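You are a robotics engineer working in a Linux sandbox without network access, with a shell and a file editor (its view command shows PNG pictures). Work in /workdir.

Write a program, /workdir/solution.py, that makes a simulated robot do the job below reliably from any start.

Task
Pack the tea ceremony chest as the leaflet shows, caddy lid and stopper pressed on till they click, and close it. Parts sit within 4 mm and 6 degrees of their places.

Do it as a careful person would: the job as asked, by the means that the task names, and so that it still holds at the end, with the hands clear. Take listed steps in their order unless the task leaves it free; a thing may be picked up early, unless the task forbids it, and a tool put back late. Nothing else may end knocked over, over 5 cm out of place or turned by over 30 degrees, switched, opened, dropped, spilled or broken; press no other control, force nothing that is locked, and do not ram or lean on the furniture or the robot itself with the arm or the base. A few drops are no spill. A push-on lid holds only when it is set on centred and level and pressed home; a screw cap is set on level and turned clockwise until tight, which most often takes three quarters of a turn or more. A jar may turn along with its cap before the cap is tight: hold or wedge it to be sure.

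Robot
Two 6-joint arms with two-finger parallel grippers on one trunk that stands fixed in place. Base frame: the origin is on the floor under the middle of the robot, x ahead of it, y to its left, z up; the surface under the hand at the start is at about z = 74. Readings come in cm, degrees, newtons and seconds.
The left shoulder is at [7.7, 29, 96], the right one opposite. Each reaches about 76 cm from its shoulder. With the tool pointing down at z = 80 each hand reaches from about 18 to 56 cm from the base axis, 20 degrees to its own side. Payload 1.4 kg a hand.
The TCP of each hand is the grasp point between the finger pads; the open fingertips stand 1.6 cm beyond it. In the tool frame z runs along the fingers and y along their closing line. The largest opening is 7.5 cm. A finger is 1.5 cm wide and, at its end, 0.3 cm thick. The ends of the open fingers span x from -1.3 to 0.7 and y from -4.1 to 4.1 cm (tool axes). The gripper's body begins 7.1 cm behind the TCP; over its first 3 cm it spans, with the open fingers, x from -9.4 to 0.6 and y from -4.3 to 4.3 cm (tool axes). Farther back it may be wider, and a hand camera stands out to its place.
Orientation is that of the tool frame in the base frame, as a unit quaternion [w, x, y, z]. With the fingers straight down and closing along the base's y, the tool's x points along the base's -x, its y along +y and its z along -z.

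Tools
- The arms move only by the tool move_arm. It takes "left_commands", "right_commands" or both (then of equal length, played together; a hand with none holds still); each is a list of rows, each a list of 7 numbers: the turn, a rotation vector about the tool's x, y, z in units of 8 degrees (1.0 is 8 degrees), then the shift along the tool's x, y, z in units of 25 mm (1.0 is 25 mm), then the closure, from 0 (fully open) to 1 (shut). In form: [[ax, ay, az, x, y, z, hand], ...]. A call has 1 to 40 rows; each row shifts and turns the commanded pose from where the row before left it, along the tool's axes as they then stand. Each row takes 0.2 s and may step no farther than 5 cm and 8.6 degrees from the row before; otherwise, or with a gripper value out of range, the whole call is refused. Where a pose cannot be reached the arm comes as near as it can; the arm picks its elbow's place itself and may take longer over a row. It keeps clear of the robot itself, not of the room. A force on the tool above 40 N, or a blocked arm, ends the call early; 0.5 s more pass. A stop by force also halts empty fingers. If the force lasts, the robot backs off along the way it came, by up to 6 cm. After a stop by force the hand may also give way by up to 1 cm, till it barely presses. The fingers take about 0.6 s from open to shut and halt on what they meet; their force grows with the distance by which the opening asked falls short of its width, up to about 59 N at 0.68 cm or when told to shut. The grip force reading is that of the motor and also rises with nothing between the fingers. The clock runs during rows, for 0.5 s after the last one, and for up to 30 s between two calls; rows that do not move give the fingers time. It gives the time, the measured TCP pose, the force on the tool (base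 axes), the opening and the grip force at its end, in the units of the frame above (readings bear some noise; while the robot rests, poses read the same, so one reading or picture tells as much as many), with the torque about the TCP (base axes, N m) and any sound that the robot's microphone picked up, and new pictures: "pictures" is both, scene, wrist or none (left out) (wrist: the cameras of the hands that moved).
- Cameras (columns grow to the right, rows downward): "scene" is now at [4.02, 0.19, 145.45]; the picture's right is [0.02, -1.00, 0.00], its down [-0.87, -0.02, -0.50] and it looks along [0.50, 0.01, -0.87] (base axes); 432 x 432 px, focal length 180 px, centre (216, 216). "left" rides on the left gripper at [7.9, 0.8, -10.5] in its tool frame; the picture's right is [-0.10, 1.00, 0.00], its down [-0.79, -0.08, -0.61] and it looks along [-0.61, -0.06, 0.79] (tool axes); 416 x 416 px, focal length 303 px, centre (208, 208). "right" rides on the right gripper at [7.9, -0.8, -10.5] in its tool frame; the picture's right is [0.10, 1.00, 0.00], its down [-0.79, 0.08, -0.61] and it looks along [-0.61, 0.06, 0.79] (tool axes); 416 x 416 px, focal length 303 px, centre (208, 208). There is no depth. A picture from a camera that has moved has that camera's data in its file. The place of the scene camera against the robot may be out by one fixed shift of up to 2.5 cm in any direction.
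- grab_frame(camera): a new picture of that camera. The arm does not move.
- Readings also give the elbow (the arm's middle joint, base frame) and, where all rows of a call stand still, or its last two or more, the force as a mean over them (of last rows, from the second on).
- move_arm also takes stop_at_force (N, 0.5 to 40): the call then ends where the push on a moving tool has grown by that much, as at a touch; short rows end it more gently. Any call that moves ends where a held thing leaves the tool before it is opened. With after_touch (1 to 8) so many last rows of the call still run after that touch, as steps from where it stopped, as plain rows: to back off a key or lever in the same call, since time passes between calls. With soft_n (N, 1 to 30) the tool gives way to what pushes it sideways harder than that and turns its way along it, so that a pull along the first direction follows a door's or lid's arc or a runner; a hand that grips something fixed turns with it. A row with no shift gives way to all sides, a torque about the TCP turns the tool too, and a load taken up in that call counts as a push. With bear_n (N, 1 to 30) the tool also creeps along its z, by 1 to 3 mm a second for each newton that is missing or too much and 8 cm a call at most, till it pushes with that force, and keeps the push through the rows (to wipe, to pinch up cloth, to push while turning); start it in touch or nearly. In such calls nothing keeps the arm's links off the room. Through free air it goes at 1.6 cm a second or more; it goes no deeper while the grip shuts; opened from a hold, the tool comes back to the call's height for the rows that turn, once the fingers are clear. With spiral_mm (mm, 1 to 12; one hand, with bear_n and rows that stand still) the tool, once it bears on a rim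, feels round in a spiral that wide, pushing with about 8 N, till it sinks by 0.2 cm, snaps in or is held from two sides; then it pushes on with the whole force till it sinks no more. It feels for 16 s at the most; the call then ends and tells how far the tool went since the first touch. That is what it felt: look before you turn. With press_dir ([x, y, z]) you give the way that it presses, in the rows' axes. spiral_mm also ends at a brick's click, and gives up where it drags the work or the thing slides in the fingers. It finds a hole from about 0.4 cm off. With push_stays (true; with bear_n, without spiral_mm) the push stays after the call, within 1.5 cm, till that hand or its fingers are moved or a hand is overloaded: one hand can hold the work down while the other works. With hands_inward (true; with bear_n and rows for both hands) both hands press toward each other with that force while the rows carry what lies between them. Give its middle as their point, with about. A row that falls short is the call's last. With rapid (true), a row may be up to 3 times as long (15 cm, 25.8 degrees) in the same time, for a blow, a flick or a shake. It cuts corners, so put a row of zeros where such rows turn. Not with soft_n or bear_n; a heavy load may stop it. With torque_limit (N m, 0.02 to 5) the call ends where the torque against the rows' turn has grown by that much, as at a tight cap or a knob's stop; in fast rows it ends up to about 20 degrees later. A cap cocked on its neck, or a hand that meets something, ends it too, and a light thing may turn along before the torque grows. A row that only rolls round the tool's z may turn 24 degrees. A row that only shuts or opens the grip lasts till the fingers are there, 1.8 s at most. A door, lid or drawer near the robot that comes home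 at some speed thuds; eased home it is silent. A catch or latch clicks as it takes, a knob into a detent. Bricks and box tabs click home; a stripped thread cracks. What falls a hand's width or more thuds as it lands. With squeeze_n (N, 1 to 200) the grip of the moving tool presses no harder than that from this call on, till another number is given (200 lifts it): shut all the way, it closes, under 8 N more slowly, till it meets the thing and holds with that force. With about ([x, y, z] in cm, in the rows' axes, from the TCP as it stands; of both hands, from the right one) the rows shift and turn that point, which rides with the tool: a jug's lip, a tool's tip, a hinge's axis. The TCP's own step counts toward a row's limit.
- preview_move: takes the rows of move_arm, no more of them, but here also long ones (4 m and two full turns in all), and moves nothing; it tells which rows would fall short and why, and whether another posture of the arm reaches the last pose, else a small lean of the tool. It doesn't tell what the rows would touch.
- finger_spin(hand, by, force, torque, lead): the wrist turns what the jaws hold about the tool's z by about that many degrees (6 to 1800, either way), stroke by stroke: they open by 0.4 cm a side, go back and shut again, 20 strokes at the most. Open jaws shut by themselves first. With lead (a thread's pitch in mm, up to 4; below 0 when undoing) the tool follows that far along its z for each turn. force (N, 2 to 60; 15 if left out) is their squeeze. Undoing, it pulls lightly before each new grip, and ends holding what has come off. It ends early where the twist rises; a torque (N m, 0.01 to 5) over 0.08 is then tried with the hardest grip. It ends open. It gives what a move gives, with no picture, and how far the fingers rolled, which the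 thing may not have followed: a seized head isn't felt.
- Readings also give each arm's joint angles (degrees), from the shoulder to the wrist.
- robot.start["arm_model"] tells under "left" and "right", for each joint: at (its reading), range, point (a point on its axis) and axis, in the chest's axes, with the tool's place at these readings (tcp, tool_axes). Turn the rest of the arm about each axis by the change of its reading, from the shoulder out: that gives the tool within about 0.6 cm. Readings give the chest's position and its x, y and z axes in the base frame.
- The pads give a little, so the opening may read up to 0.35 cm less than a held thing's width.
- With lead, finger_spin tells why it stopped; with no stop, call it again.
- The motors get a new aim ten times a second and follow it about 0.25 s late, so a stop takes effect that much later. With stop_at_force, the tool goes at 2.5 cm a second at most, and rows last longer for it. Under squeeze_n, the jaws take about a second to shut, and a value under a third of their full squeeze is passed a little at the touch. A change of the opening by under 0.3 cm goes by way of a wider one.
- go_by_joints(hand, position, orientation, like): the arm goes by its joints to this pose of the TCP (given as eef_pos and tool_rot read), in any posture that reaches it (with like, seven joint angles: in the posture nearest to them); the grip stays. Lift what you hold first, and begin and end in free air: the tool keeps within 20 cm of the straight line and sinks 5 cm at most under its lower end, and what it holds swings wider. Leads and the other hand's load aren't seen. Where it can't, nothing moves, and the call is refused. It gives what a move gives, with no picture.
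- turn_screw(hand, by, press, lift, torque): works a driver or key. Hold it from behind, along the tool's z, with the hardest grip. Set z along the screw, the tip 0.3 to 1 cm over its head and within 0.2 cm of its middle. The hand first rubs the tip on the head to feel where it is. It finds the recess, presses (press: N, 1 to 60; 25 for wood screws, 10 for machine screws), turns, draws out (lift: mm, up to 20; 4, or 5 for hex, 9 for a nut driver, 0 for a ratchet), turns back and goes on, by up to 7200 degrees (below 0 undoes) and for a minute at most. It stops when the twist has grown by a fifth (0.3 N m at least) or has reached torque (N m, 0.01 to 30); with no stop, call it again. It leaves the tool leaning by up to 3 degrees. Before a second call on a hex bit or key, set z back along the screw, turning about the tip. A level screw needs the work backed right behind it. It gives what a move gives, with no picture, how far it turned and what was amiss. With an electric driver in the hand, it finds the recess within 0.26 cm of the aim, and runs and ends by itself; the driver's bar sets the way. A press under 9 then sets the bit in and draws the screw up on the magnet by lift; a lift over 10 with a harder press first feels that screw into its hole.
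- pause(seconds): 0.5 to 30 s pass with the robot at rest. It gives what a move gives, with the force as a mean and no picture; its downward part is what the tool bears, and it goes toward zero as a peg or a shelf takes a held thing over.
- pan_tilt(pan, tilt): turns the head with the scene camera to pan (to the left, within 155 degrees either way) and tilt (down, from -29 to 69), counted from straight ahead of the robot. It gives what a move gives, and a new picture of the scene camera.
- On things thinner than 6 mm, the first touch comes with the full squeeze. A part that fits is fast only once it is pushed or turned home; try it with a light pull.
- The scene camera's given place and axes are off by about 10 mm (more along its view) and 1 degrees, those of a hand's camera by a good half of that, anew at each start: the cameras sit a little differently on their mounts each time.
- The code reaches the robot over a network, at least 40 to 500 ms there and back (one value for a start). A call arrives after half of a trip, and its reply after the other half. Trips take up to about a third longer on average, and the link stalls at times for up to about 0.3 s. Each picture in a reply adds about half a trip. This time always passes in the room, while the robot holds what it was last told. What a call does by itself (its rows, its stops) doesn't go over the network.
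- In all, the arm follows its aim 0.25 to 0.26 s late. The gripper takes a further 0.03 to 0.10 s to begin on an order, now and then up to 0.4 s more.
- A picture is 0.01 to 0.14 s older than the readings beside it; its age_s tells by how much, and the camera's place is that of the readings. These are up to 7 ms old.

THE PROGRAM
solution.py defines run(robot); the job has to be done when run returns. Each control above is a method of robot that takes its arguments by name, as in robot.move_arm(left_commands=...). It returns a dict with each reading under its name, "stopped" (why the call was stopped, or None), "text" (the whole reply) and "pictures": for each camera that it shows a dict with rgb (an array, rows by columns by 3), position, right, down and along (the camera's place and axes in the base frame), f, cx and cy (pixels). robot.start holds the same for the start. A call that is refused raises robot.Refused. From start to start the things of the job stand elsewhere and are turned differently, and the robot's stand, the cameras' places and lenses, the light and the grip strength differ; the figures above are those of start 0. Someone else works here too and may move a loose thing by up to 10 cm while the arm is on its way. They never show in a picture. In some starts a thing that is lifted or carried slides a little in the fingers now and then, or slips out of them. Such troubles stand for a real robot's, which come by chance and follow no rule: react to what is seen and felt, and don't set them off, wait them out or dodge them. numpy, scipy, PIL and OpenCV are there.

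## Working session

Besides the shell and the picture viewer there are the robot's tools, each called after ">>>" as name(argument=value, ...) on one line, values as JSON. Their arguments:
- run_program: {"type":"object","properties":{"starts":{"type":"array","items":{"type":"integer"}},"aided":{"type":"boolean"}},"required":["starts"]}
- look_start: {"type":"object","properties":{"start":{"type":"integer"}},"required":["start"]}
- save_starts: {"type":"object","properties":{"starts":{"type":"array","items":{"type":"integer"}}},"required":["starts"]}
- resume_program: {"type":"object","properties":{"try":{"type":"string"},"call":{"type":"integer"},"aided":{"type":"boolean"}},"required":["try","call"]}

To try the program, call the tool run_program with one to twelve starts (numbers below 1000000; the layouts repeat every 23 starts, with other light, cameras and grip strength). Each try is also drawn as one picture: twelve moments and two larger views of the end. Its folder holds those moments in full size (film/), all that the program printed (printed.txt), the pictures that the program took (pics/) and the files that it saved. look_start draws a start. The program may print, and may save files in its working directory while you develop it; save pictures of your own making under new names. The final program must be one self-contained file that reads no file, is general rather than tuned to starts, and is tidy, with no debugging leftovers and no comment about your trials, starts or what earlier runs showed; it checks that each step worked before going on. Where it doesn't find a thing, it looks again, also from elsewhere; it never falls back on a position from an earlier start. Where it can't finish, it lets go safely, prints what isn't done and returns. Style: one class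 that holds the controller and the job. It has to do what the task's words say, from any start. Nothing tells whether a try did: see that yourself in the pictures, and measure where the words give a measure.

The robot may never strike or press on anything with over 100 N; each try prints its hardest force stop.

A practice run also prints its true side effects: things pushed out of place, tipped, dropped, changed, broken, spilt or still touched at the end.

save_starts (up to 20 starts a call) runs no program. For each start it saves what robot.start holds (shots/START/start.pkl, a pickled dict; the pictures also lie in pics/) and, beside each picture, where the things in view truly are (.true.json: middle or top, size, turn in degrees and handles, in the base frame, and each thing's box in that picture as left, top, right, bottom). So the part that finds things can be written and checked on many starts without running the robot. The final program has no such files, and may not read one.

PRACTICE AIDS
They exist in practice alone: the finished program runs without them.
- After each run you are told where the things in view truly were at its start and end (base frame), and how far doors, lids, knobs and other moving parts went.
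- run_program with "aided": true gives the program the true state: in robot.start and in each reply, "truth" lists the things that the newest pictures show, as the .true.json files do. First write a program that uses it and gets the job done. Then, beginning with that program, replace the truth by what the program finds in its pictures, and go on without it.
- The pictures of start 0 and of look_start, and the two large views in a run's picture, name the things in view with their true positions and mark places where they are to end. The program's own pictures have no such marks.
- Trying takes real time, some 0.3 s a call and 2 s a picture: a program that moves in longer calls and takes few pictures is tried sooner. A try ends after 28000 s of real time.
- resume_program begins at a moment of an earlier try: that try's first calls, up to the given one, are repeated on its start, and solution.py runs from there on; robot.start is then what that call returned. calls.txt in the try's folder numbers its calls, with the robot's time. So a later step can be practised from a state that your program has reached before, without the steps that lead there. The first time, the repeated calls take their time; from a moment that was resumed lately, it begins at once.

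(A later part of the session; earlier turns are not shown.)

```bash
cd /workdir; mkdir -p tools tmp; cat > tools/layouts.py <<'E'
import json,pickle,glob,numpy as np
for s in list(range(23))+[23,24]:
    T={}
    for c in ['scene','left','right']:
        for t in json.load(open(f'shots/{s}/pics/000_{c}.true.json'))['things']: T[t['name']]=t
    d=pickle.load(open(f'shots/{s}/start.pkl','rb'))
    print('---',s,d['left_eef_pos'],d['right_eef_pos'],d['head pan, tilt'],d['chest position'])
    for n,t in T.items(): print(f"   {n:18s}",t['centre'],t['size'],t['yaw'],t['tilt'],t['foot_top_z'])
E
python3 tools/layouts.py
```

```text
--- 0 [29.78, 14.03, 99.23] [29.55, -15.47, 99.09] [1.3, 60.3] [0.03, -0.0, 96.0]
   tea chest          [53.0, 2.0, 79.3] [22.2, 15.0, 8.6] -90.0 0 [75.0, 83.6]
   matcha bowl        [50.7, -19.8, 77.8] [9.6, 9.6, 5.6] -92.0 0 [75.0, 80.6]
   purple pad         [61.2, -28.2, 75.4] [4.2, 4.2, 0.9] -44.0 0 [75.0, 75.9]
   red caddy          [35.5, -21.2, 76.6] [4.6, 4.6, 3.2] -111.0 0 [75.0, 78.2]
   black tube         [36.3, -37.4, 76.9] [4.0, 4.0, 5.0] 83.0 16 [73.9, 79.9]
   bamboo whisk       [30.2, -30.0, 78.4] [3.0, 3.0, 6.8] -21.0 0 [75.0, 81.8]
   blue sweets jar    [27.6, -19.4, 77.5] [3.8, 3.8, 5.0] 174.0 0 [75.0, 80.0]
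   pink holder        [26.1, 27.4, 76.0] [2.6, 2.6, 4.0] -70.0 0 [74.0, 78.0]
   linen roll         [52.1, -37.2, 77.0] [1.7, 1.7, 6.0] 94.0 0 [74.0, 80.0]
   upper tier         [53.0, 27.2, 76.6] [22.2, 15.0, 3.2] -90.0 0 [75.0, 78.2]
   scoop case         [38.1, 36.6, 75.8] [17.0, 1.8, 1.7] 78.0 0 [75.0, 76.7]
   folded hand fan    [33.0, 28.0, 75.8] [17.0, 1.8, 1.6] -90.0 0 [75.0, 76.6]
   chest lid          [35.0, 2.0, 76.3] [22.2, 15.0, 2.6] -90.0 0 [75.0, 77.6]
   caddy lid          [44.8, -36.5, 75.6] [4.7, 4.7, 2.0] 123.0 16 [73.7, 77.5]
   straw stopper      [63.8, -33.7, 75.1] [1.8, 1.8, 2.2] -162.0 0 [74.0, 76.2]
   green work board   [44.5, 2.0, 74.9] [74.0, 34.0, 1.8] -90.0 0 [74.0, 75.8]
--- 1 [30.79, 13.57, 99.1] [25.43, -46.93, 102.65] [-0.1, 63.2] [-0.02, -0.01, 96.0]
   tea chest          [53.0, 2.0, 79.3] [22.2, 15.0, 8.6] -90.0 0 [75.0, 83.6]
   matcha bowl        [54.5, -22.0, 77.8] [9.6, 9.6, 5.6] 12.0 0 [75.0, 80.6]
   purple pad         [73.3, -24.2, 74.4] [4.2, 4.2, 0.9] -113.0 0 [74.0, 74.9]
   red caddy          [38.5, -16.0, 76.6] [4.6, 4.6, 3.2] 174.0 0 [75.0, 78.2]
   black tube         [59.0, -37.7, 76.5] [4.0, 4.0, 5.0] 31.0 0 [74.0, 79.0]
   bamboo whisk       [43.9, -41.2, 77.4] [3.0, 3.0, 6.8] 89.0 0 [74.0, 80.8]
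   blue sweets jar    [44.3, -28.7, 77.5] [3.8, 3.8, 5.0] 37.0 0 [75.0, 80.0]
   pink holder        [30.7, 21.3, 77.0] [2.6, 2.6, 4.0] 38.0 0 [75.0, 79.0]
   linen roll         [31.7, -32.3, 78.0] [1.7, 1.7, 6.0] 39.0 0 [75.0, 81.0]
   upper tier         [53.0, 27.2, 76.6] [22.2, 15.0, 3.2] -90.0 0 [75.0, 78.2]
   scoop case         [40.5, 29.5, 75.8] [17.0, 1.8, 1.7] -90.0 0 [75.0, 76.7]
   folded hand fan    [31.9, 35.1, 75.8] [17.0, 1.8, 1.6] -99.0 0 [75.0, 76.6]
   chest lid          [35.0, 2.0, 76.3] [22.2, 15.0, 2.6] -90.0 0 [75.0, 77.6]
   caddy lid          [26.8, -15.2, 75.8] [4.7, 4.7, 2.0] 152.0 22 [73.7, 77.9]
   straw stopper      [26.1, -35.7, 75.1] [1.8, 1.8, 2.2] 127.0 0 [74.0, 76.2]
   green work board   [44.5, 2.0, 74.9] [74.0, 34.0, 1.8] -90.0 0 [74.0, 75.8]
--- 2 [26.48, 6.04, 99.19] [25.07, -47.97, 98.91] [0.1, 53.8] [0.0, -0.01, 96.0]
   tea chest          [53.0, 2.0, 79.3] [22.2, 15.0, 8.6] -90.0 0 [75.0, 83.6]
   matcha bowl        [51.3, -17.5, 77.8] [9.6, 9.6, 5.6] -90.0 0 [75.0, 80.6]
   purple pad         [31.9, -27.4, 75.4] [4.2, 4.2, 0.9] 138.0 0 [75.0, 75.9]
   red caddy          [43.9, -31.4, 76.6] [4.6, 4.6, 3.2] 148.0 0 [75.0, 78.2]
   black tube         [59.1, -39.4, 76.5] [4.0, 4.0, 5.0] 101.0 0 [74.0, 79.0]
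   bamboo whisk       [41.9, -24.7, 78.4] [3.0, 3.0, 6.8] 21.0 0 [75.0, 81.8]
   blue sweets jar    [55.7, -25.9, 77.5] [3.8, 3.8, 5.0] 77.0 0 [75.0, 80.0]
   pink holder        [32.0, 26.6, 77.0] [2.6, 2.6, 4.0] -1.0 0 [75.0, 79.0]
   linen roll         [28.5, -18.9, 78.0] [1.7, 1.7, 6.0] 17.0 0 [75.0, 81.0]
   upper tier         [53.0, 27.2, 76.6] [22.2, 15.0, 3.2] -90.0 0 [75.0, 78.2]
   scoop case         [38.5, 33.2, 75.8] [17.0, 1.8, 1.7] 74.0 0 [75.0, 76.7]
   folded hand fan    [25.6, 26.6, 74.9] [17.0, 1.8, 1.6] 85.0 90 [74.0, 75.8]
   chest lid          [35.0, 2.0, 76.3] [22.2, 15.0, 2.6] -90.0 0 [75.0, 77.6]
   caddy lid          [41.5, -39.4, 75.0] [4.7, 4.7, 2.0] -33.0 0 [74.0, 76.0]
   straw stopper      [35.8, -22.3, 76.1] [1.8, 1.8, 2.2] -92.0 0 [75.0, 77.2]
   green work board   [44.5, 2.0, 74.9] [74.0, 34.0, 1.8] -90.0 0 [74.0, 75.8]
--- 3 [25.2, 10.2, 102.13] [25.67, -47.39, 98.89] [1.0, 55.8] [-0.0, 0.01, 95.99]
   tea chest          [53.0, 2.0, 79.3] [22.2, 15.0, 8.6] -90.0 0 [75.0, 83.6]
   matcha bowl        [51.3, -17.5, 77.8] [9.6, 9.6, 5.6] -90.0 0 [75.0, 80.6]
   purple pad         [52.0, -35.9, 75.1] [4.2, 4.2, 0.9] -162.0 21 [73.7, 76.5]
   red caddy          [40.8, -15.0, 76.6] [4.6, 4.6, 3.2] -90.0 0 [75.0, 78.2]
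   black tube         [63.9, -24.5, 76.9] [4.0, 4.0, 5.0] 168.0 16 [73.9, 80.0]
   bamboo whisk       [42.4, -23.6, 78.4] [3.0, 3.0, 6.8] 38.0 0 [75.0, 81.8]
   blue sweets jar    [64.4, -34.0, 76.5] [3.8, 3.8, 5.0] -64.0 0 [74.0, 79.0]
   pink holder        [26.0, 24.4, 76.0] [2.6, 2.6, 4.0] -152.0 0 [74.0, 78.0]
   linen roll         [25.1, -29.2, 77.0] [1.7, 1.7, 6.0] 155.0 0 [74.0, 80.0]
   upper tier         [53.0, 27.2, 76.6] [22.2, 15.0, 3.2] -90.0 0 [75.0, 78.2]
   scoop case         [39.1, 35.3, 75.8] [17.0, 1.8, 1.7] 83.0 0 [75.0, 76.7]
   folded hand fan    [33.7, 37.8, 75.8] [17.0, 1.8, 1.6] -91.0 0 [75.0, 76.6]
   chest lid          [33.6, 2.8, 76.3] [22.2, 15.0, 2.6] 90.0 0 [75.0, 77.6]
   caddy lid          [29.6, -41.0, 75.0] [4.7, 4.7, 2.0] -160.0 0 [74.0, 76.0]
   straw stopper      [45.9, -40.9, 75.1] [1.8, 1.8, 2.2] 151.0 0 [74.0, 76.2]
   green work board   [44.5, 2.0, 74.9] [74.0, 34.0, 1.8] -90.0 0 [74.0, 75.8]
--- 4 [29.42, 16.36, 99.09] [27.2, -45.46, 98.9] [-0.6, 56.2] [-0.0, -0.0, 96.0]
   tea chest          [52.6, 4.6, 79.3] [22.2, 15.0, 8.6] -88.0 0 [75.0, 83.6]
   matcha bowl        [41.2, -40.4, 76.8] [9.6, 9.6, 5.6] 0.0 0 [74.0, 79.6]
   purple pad         [50.6, -25.0, 75.4] [4.2, 4.2, 0.9] 70.0 0 [75.0, 75.9]
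   red caddy          [41.0, -12.7, 76.6] [4.6, 4.6, 3.2] -88.0 0 [75.0, 78.2]
   black tube         [33.2, -23.7, 77.5] [4.0, 4.0, 5.0] -147.0 0 [75.0, 80.0]
   bamboo whisk       [56.7, -14.9, 78.4] [3.0, 3.0, 6.8] -71.0 0 [75.0, 81.8]
   blue sweets jar    [48.7, -15.3, 77.5] [3.8, 3.8, 5.0] -86.0 0 [75.0, 80.0]
   pink holder        [25.1, 19.8, 76.0] [2.6, 2.6, 4.0] -29.0 0 [74.0, 78.0]
   linen roll         [57.6, -22.7, 78.0] [1.7, 1.7, 6.0] -177.0 0 [75.0, 81.0]
   upper tier         [51.8, 29.8, 76.6] [22.2, 15.0, 3.2] -88.0 0 [75.0, 78.2]
   scoop case         [39.2, 31.7, 75.8] [17.0, 1.8, 1.7] -88.0 0 [75.0, 76.7]
   folded hand fan    [35.4, 31.8, 75.8] [17.0, 1.8, 1.6] 96.0 0 [75.0, 76.6]
   chest lid          [34.6, 4.1, 76.3] [22.2, 15.0, 2.6] -88.0 0 [75.0, 77.6]
   caddy lid          [62.5, -37.5, 75.0] [4.7, 4.7, 2.0] -80.0 0 [74.0, 76.0]
   straw stopper      [29.9, -30.8, 76.1] [1.8, 1.8, 2.2] 174.0 0 [75.0, 77.2]
   green work board   [44.1, 4.4, 74.9] [74.0, 34.0, 1.8] -88.0 0 [74.0, 75.8]
--- 5 [30.42, 12.71, 99.19] [31.08, -12.17, 99.15] [2.3, 57.5] [0.01, -0.02, 96.01]
   tea chest          [57.2, 9.5, 79.3] [22.2, 15.0, 8.6] -89.0 0 [75.0, 83.6]
   matcha bowl        [53.7, -9.0, 77.8] [9.6, 9.6, 5.6] 8.0 0 [75.0, 80.6]
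   red caddy          [66.0, -40.5, 75.6] [4.6, 4.6, 3.2] 48.0 0 [74.0, 77.2]
   black tube         [48.6, -29.5, 77.0] [4.0, 4.0, 5.0] -32.0 21 [73.7, 80.3]
   bamboo whisk       [33.9, -26.0, 78.4] [3.0, 3.0, 6.8] -164.0 0 [75.0, 81.8]
   blue sweets jar    [39.5, -21.2, 77.5] [3.8, 3.8, 5.0] 176.0 0 [75.0, 80.0]
   pink holder        [32.0, 27.4, 77.0] [2.6, 2.6, 4.0] -46.0 0 [75.0, 79.0]
   linen roll         [54.0, -18.6, 78.0] [1.7, 1.7, 6.0] -5.0 0 [75.0, 81.0]
   upper tier         [56.6, 34.7, 76.6] [22.2, 15.0, 3.2] -89.0 0 [75.0, 78.2]
   scoop case         [44.1, 36.7, 75.8] [17.0, 1.8, 1.7] -89.0 0 [75.0, 76.7]
   folded hand fan    [36.6, 35.0, 75.8] [17.0, 1.8, 1.6] -89.0 0 [75.0, 76.6]
   chest lid          [39.2, 9.0, 76.3] [22.2, 15.0, 2.6] -89.0 0 [75.0, 77.6]
   caddy lid          [36.2, -34.2, 75.0] [4.7, 4.7, 2.0] -140.0 0 [74.0, 76.0]
   straw stopper      [32.5, -17.3, 76.1] [1.8, 1.8, 2.2] 49.0 0 [75.0, 77.2]
   green work board   [48.7, 9.3, 74.9] [74.0, 34.0, 1.8] -89.0 0 [74.0, 75.8]
--- 6 [31.7, 10.69, 99.23] [24.85, -48.08, 98.89] [-7.0, 64.4] [-0.0, 0.01, 96.0]
   tea chest          [58.0, -3.0, 79.3] [22.2, 15.0, 8.6] -90.0 0 [75.0, 83.6]
   matcha bowl        [45.0, -43.1, 76.8] [9.6, 9.6, 5.6] -175.0 0 [74.0, 79.6]
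   purple pad         [74.7, -43.2, 74.4] [4.2, 4.2, 0.9] -30.0 0 [74.0, 74.9]
   red caddy          [32.8, -19.0, 76.6] [4.6, 4.6, 3.2] -10.0 0 [75.0, 78.2]
   black tube         [61.0, -36.6, 77.5] [4.0, 4.0, 5.0] -28.0 0 [75.0, 80.0]
   bamboo whisk       [56.6, -22.7, 78.4] [3.0, 3.0, 6.8] 67.0 0 [75.0, 81.8]
   blue sweets jar    [47.0, -18.3, 77.5] [3.8, 3.8, 5.0] 131.0 0 [75.0, 80.0]
   pink holder        [30.5, 23.5, 76.0] [2.6, 2.6, 4.0] -127.0 0 [74.0, 78.0]
   linen roll         [57.2, -43.4, 77.0] [1.7, 1.7, 6.0] 148.0 0 [74.0, 80.0]
   upper tier         [58.0, 22.2, 76.6] [22.2, 15.0, 3.2] -90.0 0 [75.0, 78.2]
   scoop case         [46.4, 27.4, 75.8] [17.0, 1.8, 1.7] 85.0 0 [75.0, 76.7]
   folded hand fan    [40.8, 18.3, 75.8] [17.0, 1.8, 1.6] -80.0 0 [75.0, 76.6]
   chest lid          [40.0, -3.0, 76.3] [22.2, 15.0, 2.6] -90.0 0 [75.0, 77.6]
   caddy lid          [45.8, -28.0, 76.0] [4.7, 4.7, 2.0] -90.0 0 [75.0, 77.0]
   straw stopper      [34.2, -25.0, 76.1] [1.8, 1.8, 2.2] -85.0 0 [75.0, 77.2]
   green work board   [49.5, -3.0, 74.9] [74.0, 34.0, 1.8] -90.0 0 [74.0, 75.8]
--- 7 [30.12, 13.87, 99.15] [25.58, -46.96, 98.88] [2.9, 60.7] [0.01, -0.0, 96.0]
   tea chest          [53.0, 2.0, 79.3] [22.2, 15.0, 8.6] -90.0 0 [75.0, 83.6]
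   matcha bowl        [55.7, -18.6, 77.8] [9.6, 9.6, 5.6] -18.0 0 [75.0, 80.6]
   purple pad         [62.6, -33.4, 75.1] [4.2, 4.2, 0.9] 101.0 20 [73.8, 76.3]
   red caddy          [38.7, -23.2, 76.6] [4.6, 4.6, 3.2] -91.0 0 [75.0, 78.2]
   black tube         [55.2, -32.6, 77.5] [4.0, 4.0, 5.0] 94.0 0 [75.0, 80.0]
   bamboo whisk       [25.7, -25.4, 77.4] [3.0, 3.0, 6.8] -9.0 0 [74.0, 80.8]
   blue sweets jar    [29.1, -18.9, 77.5] [3.8, 3.8, 5.0] 172.0 0 [75.0, 80.0]
   pink holder        [28.3, 33.9, 77.0] [2.6, 2.6, 4.0] -53.0 0 [75.0, 79.0]
   linen roll         [32.9, -29.9, 78.0] [1.7, 1.7, 6.0] -105.0 0 [75.0, 81.0]
   upper tier         [53.0, 27.2, 76.6] [22.2, 15.0, 3.2] -90.0 0 [75.0, 78.2]
   scoop case         [39.2, 38.7, 75.8] [17.0, 1.8, 1.7] 70.0 0 [75.0, 76.7]
   folded hand fan    [33.0, 28.0, 75.8] [17.0, 1.8, 1.6] -90.0 0 [75.0, 76.6]
   chest lid          [35.0, 2.0, 76.3] [22.2, 15.0, 2.6] -90.0 0 [75.0, 77.6]
   caddy lid          [41.1, -41.7, 75.0] [4.7, 4.7, 2.0] 90.0 0 [74.0, 76.0]
   straw stopper      [54.8, -40.5, 75.1] [1.8, 1.8, 2.2] -151.0 0 [74.0, 76.2]
   green work board   [44.5, 2.0, 74.9] [74.0, 34.0, 1.8] -90.0 0 [74.0, 75.8]
--- 8 [26.22, 7.54, 99.19] [32.09, -23.07, 99.1] [-4.5, 60.0] [0.01, -0.01, 96.01]
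   tea chest          [53.0, -3.0, 79.3] [22.2, 15.0, 8.6] -90.0 0 [75.0, 83.6]
   matcha bowl        [50.2, -22.8, 77.8] [9.6, 9.6, 5.6] 83.0 0 [75.0, 80.6]
   purple pad         [49.5, -42.1, 74.4] [4.2, 4.2, 0.9] -56.0 0 [74.0, 74.9]
   red caddy          [32.6, -25.0, 76.6] [4.6, 4.6, 3.2] -76.0 0 [75.0, 78.2]
   black tube         [66.6, -36.6, 76.0] [4.0, 4.0, 5.0] 83.0 90 [73.6, 78.3]
   bamboo whisk       [34.7, -35.0, 78.4] [3.0, 3.0, 6.8] 159.0 0 [75.0, 81.8]
   blue sweets jar    [39.2, -42.5, 76.5] [3.8, 3.8, 5.0] -172.0 0 [74.0, 79.0]
   pink holder        [51.5, 14.0, 77.0] [2.6, 2.6, 4.0] -21.0 0 [75.0, 79.0]
   linen roll         [46.5, -34.7, 78.0] [1.7, 1.7, 6.0] -158.0 0 [75.0, 81.0]
   upper tier         [56.9, 30.2, 76.6] [22.2, 15.0, 3.2] 9.0 0 [75.0, 78.2]
   scoop case         [40.5, 24.5, 75.8] [17.0, 1.8, 1.7] -90.0 0 [75.0, 76.7]
   folded hand fan    [37.1, 30.5, 75.8] [17.0, 1.8, 1.6] 90.0 0 [75.0, 76.6]
   chest lid          [35.0, -3.0, 76.3] [22.2, 15.0, 2.6] -90.0 0 [75.0, 77.6]
   caddy lid          [27.0, -41.7, 75.5] [4.7, 4.7, 2.0] 1.0 13 [73.8, 77.2]
   straw stopper      [38.9, -30.4, 76.1] [1.8, 1.8, 2.2] 119.0 0 [75.0, 77.2]
   green work board   [44.5, -3.0, 74.9] [74.0, 34.0, 1.8] -90.0 0 [74.0, 75.8]
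--- 9 [26.92, 6.24, 99.17] [31.94, -22.53, 99.12] [-2.4, 60.4] [0.01, 0.0, 96.0]
   tea chest          [52.8, -2.2, 79.3] [22.2, 15.0, 8.6] -91.0 0 [75.0, 83.6]
   matcha bowl        [50.9, -21.7, 77.8] [9.6, 9.6, 5.6] -91.0 0 [75.0, 80.6]
   red caddy          [39.3, -26.2, 76.6] [4.6, 4.6, 3.2] 41.0 0 [75.0, 78.2]
   black tube         [57.7, -42.0, 76.5] [4.0, 4.0, 5.0] 27.0 0 [74.0, 79.0]
   bamboo whisk       [47.2, -44.6, 77.4] [3.0, 3.0, 6.8] -102.0 0 [74.0, 80.8]
   blue sweets jar    [25.1, -27.9, 77.0] [3.8, 3.8, 5.0] 165.0 21 [73.8, 80.1]
   linen roll         [39.7, -39.9, 77.0] [1.7, 1.7, 6.0] 173.0 0 [74.0, 80.0]
   upper tier         [46.3, 29.7, 76.6] [22.2, 15.0, 3.2] 81.0 0 [75.0, 78.2]
   scoop case         [28.6, 24.8, 75.8] [17.0, 1.8, 1.7] 81.0 0 [75.0, 76.7]
   folded hand fan    [33.2, 24.0, 75.8] [17.0, 1.8, 1.6] -91.0 0 [75.0, 76.6]
   chest lid          [34.8, -2.0, 76.3] [22.2, 15.0, 2.6] -91.0 0 [75.0, 77.6]
   caddy lid          [39.3, -33.6, 76.0] [4.7, 4.7, 2.0] 171.0 0 [75.0, 77.0]
   green work board   [44.3, -2.1, 74.9] [74.0, 34.0, 1.8] -91.0 0 [74.0, 75.8]
--- 10 [35.76, 22.21, 99.09] [27.96, -43.98, 101.38] [8.9, 56.2] [0.01, -0.01, 96.01]
   tea chest          [53.0, 12.3, 79.3] [22.2, 15.0, 8.6] -90.0 0 [75.0, 83.6]
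   matcha bowl        [51.4, -7.2, 77.8] [9.6, 9.6, 5.6] -90.0 0 [75.0, 80.6]
   purple pad         [72.0, -14.5, 74.4] [4.2, 4.2, 0.9] -63.0 0 [74.0, 74.9]
   red caddy          [28.8, -28.3, 76.2] [4.6, 4.6, 3.2] -18.0 80 [72.7, 79.7]
   black tube         [36.7, -12.5, 77.5] [4.0, 4.0, 5.0] 132.0 0 [75.0, 80.0]
   bamboo whisk       [56.0, -24.4, 78.4] [3.0, 3.0, 6.8] 6.0 0 [75.0, 81.8]
   blue sweets jar    [63.6, -15.4, 76.5] [3.8, 3.8, 5.0] -162.0 0 [74.0, 79.0]
   pink holder        [40.8, 28.2, 77.0] [2.6, 2.6, 4.0] -90.0 0 [75.0, 79.0]
   linen roll         [48.8, -27.5, 77.0] [1.7, 1.7, 6.0] -90.0 0 [74.0, 80.0]
   upper tier         [52.8, 37.5, 76.6] [22.2, 15.0, 3.2] -90.0 0 [75.0, 78.2]
   scoop case         [41.3, 48.4, 75.8] [17.0, 1.8, 1.7] 84.0 0 [75.0, 76.7]
   folded hand fan    [27.6, 35.3, 75.8] [17.0, 1.8, 1.6] -78.0 0 [75.0, 76.6]
   chest lid          [35.0, 12.2, 76.3] [22.2, 15.0, 2.6] -90.0 0 [75.0, 77.6]
   caddy lid          [46.0, -33.1, 75.0] [4.7, 4.7, 2.0] 20.0 0 [74.0, 76.0]
   green work board   [44.5, 12.3, 74.9] [74.0, 34.0, 1.8] -90.0 0 [74.0, 75.8]
   tea ceremony chest leaflet [77.4, 18.4, 87.3] [42.0, 19.3, 26.5] -91.0 0 [74.0, 100.5]
--- 11 [31.29, 11.81, 99.11] [30.78, -12.73, 99.14] [0.5, 60.4] [-0.0, 0.02, 96.0]
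   tea chest          [53.0, 2.0, 79.3] [22.2, 15.0, 8.6] -90.0 0 [75.0, 83.6]
   matcha bowl        [50.1, -17.5, 77.8] [9.6, 9.6, 5.6] 106.0 0 [75.0, 80.6]
   purple pad         [45.6, -40.9, 74.4] [4.2, 4.2, 0.9] 66.0 0 [74.0, 74.9]
   red caddy          [63.1, -27.1, 76.1] [4.6, 4.6, 3.2] 46.0 22 [73.4, 78.8]
   black tube         [31.5, -26.8, 77.5] [4.0, 4.0, 5.0] 132.0 0 [75.0, 80.0]
   bamboo whisk       [53.2, -41.5, 77.4] [3.0, 3.0, 6.8] -123.0 0 [74.0, 80.8]
< truncated lines 191-232 >
...2.0] 10.0 0 [74.0, 76.0]
   straw stopper      [37.7, -28.9, 76.1] [1.8, 1.8, 2.2] 83.0 0 [75.0, 77.2]
   green work board   [44.5, 2.0, 74.9] [74.0, 34.0, 1.8] -90.0 0 [74.0, 75.8]
--- 14 [26.13, 7.61, 99.14] [22.55, -50.22, 98.95] [-6.7, 52.5] [0.0, -0.01, 95.98]
   tea chest          [58.0, -8.0, 79.3] [22.2, 15.0, 8.6] -90.0 0 [75.0, 83.6]
   matcha bowl        [56.3, -27.5, 77.8] [9.6, 9.6, 5.6] -90.0 0 [75.0, 80.6]
   purple pad         [32.9, -45.6, 75.2] [4.2, 4.2, 0.9] -91.0 24 [73.9, 76.5]
   red caddy          [45.8, -25.0, 76.6] [4.6, 4.6, 3.2] -90.0 0 [75.0, 78.2]
   black tube         [71.6, -43.6, 76.0] [4.0, 4.0, 5.0] 91.0 90 [73.2, 78.7]
   bamboo whisk       [32.6, -31.5, 78.4] [3.0, 3.0, 6.8] -15.0 0 [75.0, 81.8]
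   blue sweets jar    [43.6, -32.9, 77.5] [3.8, 3.8, 5.0] 4.0 0 [75.0, 80.0]
   pink holder        [46.0, 8.0, 77.0] [2.6, 2.6, 4.0] -90.0 0 [75.0, 79.0]
   linen roll         [39.5, -49.4, 77.0] [1.7, 1.7, 6.0] 101.0 0 [74.0, 80.0]
   upper tier         [58.0, 17.2, 76.6] [22.2, 15.0, 3.2] -90.0 0 [75.0, 78.2]
   scoop case         [45.5, 19.5, 75.8] [17.0, 1.8, 1.7] -90.0 0 [75.0, 76.7]
   folded hand fan    [34.4, 30.1, 75.7] [17.0, 1.8, 1.6] -107.0 6 [74.0, 77.4]
   chest lid          [40.0, -8.0, 76.3] [22.2, 15.0, 2.6] -90.0 0 [75.0, 77.6]
   caddy lid          [64.1, -51.2, 75.0] [4.7, 4.7, 2.0] -121.0 0 [74.0, 76.0]
   straw stopper      [65.6, -36.1, 76.1] [1.8, 1.8, 2.2] 39.0 0 [75.0, 77.2]
   green work board   [49.5, -8.0, 74.9] [74.0, 34.0, 1.8] -90.0 0 [74.0, 75.8]
--- 15 [31.85, 10.57, 99.23] [26.77, -46.09, 98.91] [0.9, 60.4] [0.0, 0.01, 96.03]
   tea chest          [58.0, 7.0, 79.3] [22.2, 15.0, 8.6] -90.0 0 [75.0, 83.6]
   matcha bowl        [56.3, -12.5, 77.8] [9.6, 9.6, 5.6] -90.0 0 [75.0, 80.6]
   purple pad         [54.6, -34.1, 74.4] [4.2, 4.2, 0.9] -154.0 0 [74.0, 74.9]
   red caddy          [46.6, -17.6, 76.6] [4.6, 4.6, 3.2] 65.0 0 [75.0, 78.2]
   black tube         [34.7, -32.5, 76.9] [4.0, 4.0, 5.0] -46.0 16 [73.8, 80.1]
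   bamboo whisk       [72.7, -26.3, 75.2] [3.0, 3.0, 6.8] 98.0 95 [73.1, 77.3]
   blue sweets jar    [47.4, -34.3, 75.9] [3.8, 3.8, 5.0] -180.0 90 [73.5, 78.3]
   pink holder        [38.3, 21.5, 77.0] [2.6, 2.6, 4.0] -16.0 0 [75.0, 79.0]
   linen roll         [63.4, -18.1, 78.0] [1.7, 1.7, 6.0] 83.0 0 [75.0, 81.0]
   upper tier         [58.0, 32.2, 76.6] [22.2, 15.0, 3.2] -90.0 0 [75.0, 78.2]
   scoop case         [46.1, 44.3, 75.8] [17.0, 1.8, 1.7] -94.0 7 [74.0, 77.6]
   folded hand fan    [38.0, 33.0, 75.8] [17.0, 1.8, 1.6] -90.0 0 [75.0, 76.6]
   chest lid          [40.0, 7.0, 76.3] [22.2, 15.0, 2.6] -90.0 0 [75.0, 77.6]
   caddy lid          [31.7, -16.4, 75.8] [4.7, 4.7, 2.0] -164.0 20 [73.8, 77.7]
   straw stopper      [38.9, -20.6, 76.1] [1.8, 1.8, 2.2] -94.0 0 [75.0, 77.2]
   green work board   [49.5, 7.0, 74.9] [74.0, 34.0, 1.8] -90.0 0 [74.0, 75.8]
--- 16 [31.02, 11.96, 99.13] [25.08, -48.19, 102.65] [-5.4, 56.0] [-0.01, 0.01, 96.0]
   tea chest          [58.0, -3.0, 79.3] [22.2, 15.0, 8.6] -90.0 0 [75.0, 83.6]
   matcha bowl        [60.2, -22.1, 77.8] [9.6, 9.6, 5.6] -55.0 0 [75.0, 80.6]
   purple pad         [60.8, -43.5, 74.4] [4.2, 4.2, 0.9] 179.0 0 [74.0, 74.9]
   red caddy          [46.9, -19.0, 76.6] [4.6, 4.6, 3.2] -54.0 0 [75.0, 78.2]
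   black tube         [43.7, -45.4, 76.5] [4.0, 4.0, 5.0] 27.0 0 [74.0, 79.0]
   bamboo whisk       [38.7, -27.2, 78.4] [3.0, 3.0, 6.8] 119.0 0 [75.0, 81.8]
   blue sweets jar    [34.3, -17.9, 77.5] [3.8, 3.8, 5.0] -115.0 0 [75.0, 80.0]
   pink holder        [46.0, 11.4, 77.0] [2.6, 2.6, 4.0] -59.0 0 [75.0, 79.0]
   linen roll         [54.4, -46.5, 77.0] [1.7, 1.7, 6.0] -100.0 0 [74.0, 80.0]
   upper tier         [58.0, 22.2, 76.6] [22.2, 15.0, 3.2] -90.0 0 [75.0, 78.2]
   scoop case         [45.5, 24.5, 75.8] [17.0, 1.8, 1.7] -90.0 0 [75.0, 76.7]
   folded hand fan    [36.8, 20.8, 75.8] [17.0, 1.8, 1.6] 121.0 0 [75.0, 76.6]
   chest lid          [40.0, -3.0, 76.3] [22.2, 15.0, 2.6] -90.0 0 [75.0, 77.6]
   caddy lid          [67.7, -40.5, 75.5] [4.7, 4.7, 2.0] 157.0 14 [73.9, 77.2]
   straw stopper      [56.8, -37.1, 76.1] [1.8, 1.8, 2.2] -34.0 0 [75.0, 77.2]
   green work board   [49.5, -3.0, 74.9] [74.0, 34.0, 1.8] -90.0 0 [74.0, 75.8]
--- 17 [32.91, 21.72, 99.13] [27.92, -44.11, 98.92] [0.9, 66.0] [-0.01, 0.0, 96.01]
   tea chest          [58.0, 7.0, 79.3] [22.2, 15.0, 8.6] -90.0 0 [75.0, 83.6]
   matcha bowl        [56.3, -12.5, 77.8] [9.6, 9.6, 5.6] -90.0 0 [75.0, 80.6]
   purple pad         [63.8, -28.2, 75.4] [4.2, 4.2, 0.9] -160.0 0 [75.0, 75.9]
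   red caddy          [45.0, -10.6, 76.6] [4.6, 4.6, 3.2] 154.0 0 [75.0, 78.2]
   black tube         [32.9, -22.2, 77.5] [4.0, 4.0, 5.0] -1.0 0 [75.0, 80.0]
   bamboo whisk       [61.4, -20.4, 78.4] [3.0, 3.0, 6.8] 81.0 0 [75.0, 81.8]
   blue sweets jar    [30.8, -11.3, 77.0] [3.8, 3.8, 5.0] 82.0 23 [73.8, 80.1]
   pink holder        [30.4, 36.5, 75.3] [2.6, 2.6, 4.0] -88.0 90 [73.7, 76.8]
   linen roll         [34.5, -33.7, 74.9] [1.7, 1.7, 6.0] 0.0 90 [73.8, 75.9]
   upper tier         [58.0, 32.2, 76.6] [22.2, 15.0, 3.2] -90.0 0 [75.0, 78.2]
   scoop case         [45.5, 34.5, 75.8] [17.0, 1.8, 1.7] -90.0 0 [75.0, 76.7]
   folded hand fan    [38.0, 33.0, 75.8] [17.0, 1.8, 1.6] -90.0 0 [75.0, 76.6]
   chest lid          [40.0, 7.0, 76.3] [22.2, 15.0, 2.6] -90.0 0 [75.0, 77.6]
   caddy lid          [39.0, -37.9, 75.0] [4.7, 4.7, 2.0] 148.0 0 [74.0, 76.0]
   straw stopper      [54.5, -29.2, 76.1] [1.8, 1.8, 2.2] -117.0 0 [75.0, 77.2]
   green work board   [49.5, 7.0, 74.9] [74.0, 34.0, 1.8] -90.0 0 [74.0, 75.8]
--- 18 [26.67, 6.66, 99.13] [31.79, -23.41, 99.11] [-9.7, 60.5] [0.0, -0.0, 96.02]
   tea chest          [53.0, -3.0, 79.3] [22.2, 15.0, 8.6] -90.0 0 [75.0, 83.6]
   matcha bowl        [51.3, -22.5, 77.8] [9.6, 9.6, 5.6] -90.0 0 [75.0, 80.6]
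   purple pad         [61.4, -39.6, 75.4] [4.2, 4.2, 0.9] -31.0 0 [75.0, 75.9]
   red caddy          [40.8, -20.0, 76.6] [4.6, 4.6, 3.2] -90.0 0 [75.0, 78.2]
   black tube         [29.0, -44.1, 76.5] [4.0, 4.0, 5.0] -113.0 0 [74.0, 79.0]
   bamboo whisk       [44.7, -43.6, 77.4] [3.0, 3.0, 6.8] 103.0 0 [74.0, 80.8]
   blue sweets jar    [31.8, -33.8, 77.5] [3.8, 3.8, 5.0] 166.0 0 [75.0, 80.0]
   pink holder        [27.9, 29.3, 77.0] [2.6, 2.6, 4.0] -71.0 0 [75.0, 79.0]
   linen roll         [46.1, -33.1, 78.0] [1.7, 1.7, 6.0] -160.0 0 [75.0, 81.0]
   upper tier         [53.0, 22.2, 76.6] [22.2, 15.0, 3.2] -90.0 0 [75.0, 78.2]
   scoop case         [41.5, 20.8, 75.8] [17.0, 1.8, 1.7] 88.0 0 [75.0, 76.7]
   folded hand fan    [36.1, 19.0, 75.8] [17.0, 1.8, 1.6] -91.0 0 [75.0, 76.6]
   chest lid          [35.0, -3.0, 76.3] [22.2, 15.0, 2.6] -90.0 0 [75.0, 77.6]
   caddy lid          [69.4, -28.7, 75.0] [4.7, 4.7, 2.0] 15.0 0 [74.0, 76.0]
   straw stopper      [36.5, -36.9, 76.1] [1.8, 1.8, 2.2] -85.0 0 [75.0, 77.2]
   green work board   [44.5, -3.0, 74.9] [74.0, 34.0, 1.8] -90.0 0 [74.0, 75.8]
--- 19 [30.97, 12.77, 99.1] [25.96, -47.06, 98.92] [-3.5, 67.8] [-0.01, 0.01, 95.99]
   tea chest          [53.0, 2.0, 79.3] [22.2, 15.0, 8.6] -90.0 0 [75.0, 83.6]
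   matcha bowl        [60.7, -38.7, 76.8] [9.6, 9.6, 5.6] -40.0 0 [74.0, 79.6]
   purple pad         [57.3, -27.4, 75.4] [4.2, 4.2, 0.9] -179.0 0 [75.0, 75.9]
   red caddy          [33.7, -23.4, 76.6] [4.6, 4.6, 3.2] 32.0 0 [75.0, 78.2]
   black tube         [34.7, -38.2, 76.5] [4.0, 4.0, 5.0] -48.0 0 [74.0, 79.0]
   bamboo whisk       [25.7, -34.8, 77.4] [3.0, 3.0, 6.8] -102.0 0 [74.0, 80.8]
   blue sweets jar    [55.2, -17.9, 77.5] [3.8, 3.8, 5.0] 180.0 0 [75.0, 80.0]
   pink holder        [28.0, 24.7, 77.0] [2.6, 2.6, 4.0] -166.0 0 [75.0, 79.0]
   linen roll         [45.7, -17.1, 78.0] [1.7, 1.7, 6.0] 163.0 0 [75.0, 81.0]
   upper tier         [53.0, 27.2, 76.6] [22.2, 15.0, 3.2] -90.0 0 [75.0, 78.2]
   scoop case         [40.5, 29.5, 75.8] [17.0, 1.8, 1.7] -90.0 0 [75.0, 76.7]
   folded hand fan    [33.0, 28.0, 75.8] [17.0, 1.8, 1.6] -90.0 0 [75.0, 76.6]
   chest lid          [35.0, 2.0, 76.3] [22.2, 15.0, 2.6] -90.0 0 [75.0, 77.6]
   caddy lid          [48.5, -41.0, 75.0] [4.7, 4.7, 2.0] 113.0 0 [74.0, 76.0]
   straw stopper      [47.8, -13.8, 76.1] [1.8, 1.8, 2.2] -80.0 0 [75.0, 77.2]
   green work board   [44.5, 2.0, 74.9] [74.0, 34.0, 1.8] -90.0 0 [74.0, 75.8]
--- 20 [25.86, 8.59, 99.15] [24.26, -48.47, 98.85] [-8.1, 66.5] [-0.01, -0.0, 95.99]
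   tea chest          [57.4, -2.6, 79.3] [22.2, 15.0, 8.6] -90.0 0 [75.0, 83.6]
   matcha bowl        [55.7, -22.1, 77.8] [9.6, 9.6, 5.6] -90.0 0 [75.0, 80.6]
   purple pad         [51.3, -33.3, 75.4] [4.2, 4.2, 0.9] -76.0 0 [75.0, 75.9]
   red caddy          [41.4, -20.8, 76.6] [4.6, 4.6, 3.2] 110.0 0 [75.0, 78.2]
   black tube         [37.8, -37.8, 77.5] [4.0, 4.0, 5.0] -15.0 0 [75.0, 80.0]
   bamboo whisk       [34.0, -17.7, 78.4] [3.0, 3.0, 6.8] -176.0 0 [75.0, 81.8]
   blue sweets jar    [69.8, -30.4, 75.8] [3.8, 3.8, 5.0] -96.0 90 [73.5, 78.2]
   pink holder        [33.0, 28.2, 77.0] [2.6, 2.6, 4.0] 136.0 0 [75.0, 79.0]
   linen roll         [51.3, -43.5, 74.9] [1.7, 1.7, 6.0] -180.0 90 [73.8, 75.9]
   upper tier         [57.4, 22.6, 76.6] [22.2, 15.0, 3.2] -90.0 0 [75.0, 78.2]
   scoop case         [45.7, 28.3, 75.8] [17.0, 1.8, 1.7] -85.0 0 [75.0, 76.7]
   folded hand fan    [41.4, 25.5, 75.8] [17.0, 1.8, 1.6] -93.0 0 [75.0, 76.6]
   chest lid          [39.4, -2.6, 76.3] [22.2, 15.0, 2.6] -90.0 0 [75.0, 77.6]
   caddy lid          [41.5, -46.8, 75.0] [4.7, 4.7, 2.0] -89.0 0 [74.0, 76.0]
   straw stopper      [34.1, -28.3, 76.1] [1.8, 1.8, 2.2] 44.0 0 [75.0, 77.2]
   green work board   [48.9, -2.6, 74.9] [74.0, 34.0, 1.8] -90.0 0 [74.0, 75.8]
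--- 21 [26.07, 8.8, 99.05] [24.18, -48.66, 98.85] [-7.8, 65.6] [0.01, -0.01, 96.01]
   tea chest          [58.0, -3.0, 79.3] [22.2, 15.0, 8.6] -90.0 0 [75.0, 83.6]
   matcha bowl        [69.3, -30.7, 76.8] [9.6, 9.6, 5.6] 99.0 0 [74.0, 79.6]
   purple pad         [56.2, -19.4, 75.4] [4.2, 4.2, 0.9] 89.0 0 [75.0, 75.9]
   red caddy          [45.8, -20.0, 76.6] [4.6, 4.6, 3.2] -90.0 0 [75.0, 78.2]
   black tube         [56.3, -33.0, 77.5] [4.0, 4.0, 5.0] 32.0 0 [75.0, 80.0]
   bamboo whisk       [43.3, -45.2, 77.4] [3.0, 3.0, 6.8] 138.0 0 [74.0, 80.8]
   blue sweets jar    [33.6, -27.4, 77.5] [3.8, 3.8, 5.0] 57.0 0 [75.0, 80.0]
   pink holder        [32.9, 21.2, 77.0] [2.6, 2.6, 4.0] 69.0 0 [75.0, 79.0]
   linen roll         [62.2, -20.9, 78.0] [1.7, 1.7, 6.0] 78.0 0 [75.0, 81.0]
   upper tier         [58.0, 22.2, 76.6] [22.2, 15.0, 3.2] -90.0 0 [75.0, 78.2]
   scoop case         [45.5, 24.5, 75.8] [17.0, 1.8, 1.7] -90.0 0 [75.0, 76.7]
   folded hand fan    [39.8, 20.6, 75.8] [17.0, 1.8, 1.6] 106.0 0 [75.0, 76.6]
   chest lid          [40.0, -3.0, 76.3] [22.2, 15.0, 2.6] -90.0 0 [75.0, 77.6]
   caddy lid          [59.9, -50.9, 75.0] [4.7, 4.7, 2.0] 94.0 0 [74.0, 76.0]
   straw stopper      [41.7, -39.2, 76.1] [1.8, 1.8, 2.2] -33.0 0 [75.0, 77.2]
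   green work board   [49.5, -3.0, 74.9] [74.0, 34.0, 1.8] -90.0 0 [74.0, 75.8]
--- 22 [26.0, 8.8, 99.02] [30.06, -14.61, 99.1] [5.4, 52.9] [-0.0, 0.01, 96.0]
   tea chest          [58.0, 7.0, 79.3] [22.2, 15.0, 8.6] -90.0 0 [75.0, 83.6]
   matcha bowl        [46.8, -12.6, 77.8] [9.6, 9.6, 5.6] -79.0 0 [75.0, 80.6]
   purple pad         [58.0, -37.3, 74.4] [4.2, 4.2, 0.9] 119.0 0 [74.0, 74.9]
   red caddy          [50.5, -22.1, 76.6] [4.6, 4.6, 3.2] 101.0 0 [75.0, 78.2]
   bamboo whisk       [40.1, -31.7, 77.4] [3.0, 3.0, 6.8] -148.0 0 [74.0, 80.8]
   blue sweets jar    [33.3, -24.7, 77.5] [3.8, 3.8, 5.0] -93.0 0 [75.0, 80.0]
   pink holder        [46.0, 23.0, 77.0] [2.6, 2.6, 4.0] -90.0 0 [75.0, 79.0]
   linen roll         [66.0, -9.4, 78.0] [1.7, 1.7, 6.0] 53.0 0 [75.0, 81.0]
   upper tier         [58.0, 32.2, 76.6] [22.2, 15.0, 3.2] -90.0 0 [75.0, 78.2]
   scoop case         [45.5, 34.5, 75.8] [17.0, 1.8, 1.7] -90.0 0 [75.0, 76.7]
   folded hand fan    [38.1, 37.0, 75.8] [17.0, 1.8, 1.6] -75.0 0 [75.0, 76.6]
   chest lid          [40.0, 7.0, 76.3] [22.2, 15.0, 2.6] -90.0 0 [75.0, 77.6]
   caddy lid          [67.0, -21.9, 75.9] [4.7, 4.7, 2.0] 169.0 24 [73.8, 77.9]
   straw stopper      [38.3, -13.2, 76.1] [1.8, 1.8, 2.2] 77.0 0 [75.0, 77.2]
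   green work board   [49.5, 7.0, 74.9] [74.0, 34.0, 1.8] -90.0 0 [74.0, 75.8]
--- 23 [30.15, 13.39, 99.31] [25.72, -46.82, 102.28] [4.2, 53.6] [-0.0, -0.0, 96.0]
   tea chest          [53.0, 2.0, 79.3] [22.2, 15.0, 8.6] -90.0 0 [75.0, 83.6]
   matcha bowl        [50.7, -19.8, 77.8] [9.6, 9.6, 5.6] -92.0 0 [75.0, 80.6]
   purple pad         [61.2, -28.2, 75.4] [4.2, 4.2, 0.9] -44.0 0 [75.0, 75.9]
   red caddy          [35.5, -21.2, 76.6] [4.6, 4.6, 3.2] -111.0 0 [75.0, 78.2]
   black tube         [36.3, -37.4, 76.9] [4.0, 4.0, 5.0] 83.0 16 [73.9, 79.9]
   bamboo whisk       [30.2, -30.0, 78.4] [3.0, 3.0, 6.8] -21.0 0 [75.0, 81.8]
   blue sweets jar    [27.6, -19.4, 77.5] [3.8, 3.8, 5.0] 174.0 0 [75.0, 80.0]
   pink holder        [26.1, 27.4, 76.0] [2.6, 2.6, 4.0] -70.0 0 [74.0, 78.0]
   linen roll         [52.1, -37.2, 77.0] [1.7, 1.7, 6.0] 94.0 0 [74.0, 80.0]
   upper tier         [53.0, 27.2, 76.6] [22.2, 15.0, 3.2] -90.0 0 [75.0, 78.2]
   scoop case         [38.1, 36.6, 75.8] [17.0, 1.8, 1.7] 78.0 0 [75.0, 76.7]
   folded hand fan    [33.0, 28.0, 75.8] [17.0, 1.8, 1.6] -90.0 0 [75.0, 76.6]
   chest lid          [35.0, 2.0, 76.3] [22.2, 15.0, 2.6] -90.0 0 [75.0, 77.6]
   caddy lid          [44.8, -36.5, 75.6] [4.7, 4.7, 2.0] 123.0 16 [73.7, 77.5]
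   straw stopper      [63.8, -33.7, 75.1] [1.8, 1.8, 2.2] -162.0 0 [74.0, 76.2]
   green work board   [44.5, 2.0, 74.9] [74.0, 34.0, 1.8] -90.0 0 [74.0, 75.8]
--- 24 [26.44, 8.16, 99.09] [25.77, -47.29, 98.88] [2.1, 62.1] [-0.01, -0.0, 95.99]
   tea chest          [53.0, 2.0, 79.3] [22.2, 15.0, 8.6] -90.0 0 [75.0, 83.6]
   matcha bowl        [54.5, -22.0, 77.8] [9.6, 9.6, 5.6] 12.0 0 [75.0, 80.6]
   purple pad         [73.3, -24.2, 74.4] [4.2, 4.2, 0.9] -113.0 0 [74.0, 74.9]
   red caddy          [38.5, -16.0, 76.6] [4.6, 4.6, 3.2] 174.0 0 [75.0, 78.2]
   black tube         [59.0, -37.7, 76.5] [4.0, 4.0, 5.0] 31.0 0 [74.0, 79.0]
   bamboo whisk       [43.9, -41.2, 77.4] [3.0, 3.0, 6.8] 89.0 0 [74.0, 80.8]
   blue sweets jar    [44.3, -28.7, 77.5] [3.8, 3.8, 5.0] 37.0 0 [75.0, 80.0]
   pink holder        [30.7, 21.3, 77.0] [2.6, 2.6, 4.0] 38.0 0 [75.0, 79.0]
   linen roll         [31.7, -32.3, 78.0] [1.7, 1.7, 6.0] 39.0 0 [75.0, 81.0]
   upper tier         [53.0, 27.2, 76.6] [22.2, 15.0, 3.2] -90.0 0 [75.0, 78.2]
   scoop case         [40.5, 29.5, 75.8] [17.0, 1.8, 1.7] -90.0 0 [75.0, 76.7]
   folded hand fan    [31.9, 35.1, 75.8] [17.0, 1.8, 1.6] -99.0 0 [75.0, 76.6]
   chest lid          [35.0, 2.0, 76.3] [22.2, 15.0, 2.6] -90.0 0 [75.0, 77.6]
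   caddy lid          [26.8, -15.2, 75.8] [4.7, 4.7, 2.0] 152.0 22 [73.7, 77.9]
   straw stopper      [26.1, -35.7, 75.1] [1.8, 1.8, 2.2] 127.0 0 [74.0, 76.2]
   green work board   [44.5, 2.0, 74.9] [74.0, 34.0, 1.8] -90.0 0 [74.0, 75.8]
```

```bash
cd /workdir; cat > tools/mont.py <<'E'
import pickle,numpy as np,cv2
ims=[]
for s in range(12):
    d=pickle.load(open(f'shots/{s}/start.pkl','rb'))
    im=d['pictures']['scene']['rgb'][80:290,90:340]
    ims.append(cv2.resize(im,None,fx=2,fy=2,interpolation=cv2.INTER_CUBIC))
m=np.vstack([np.hstack(ims[i*3:i*3+3]) for i in range(4)])
cv2.imwrite('tmp/m.png',m[:,:,::-1])
E
python3 tools/mont.py
```

```text
(no output)
```

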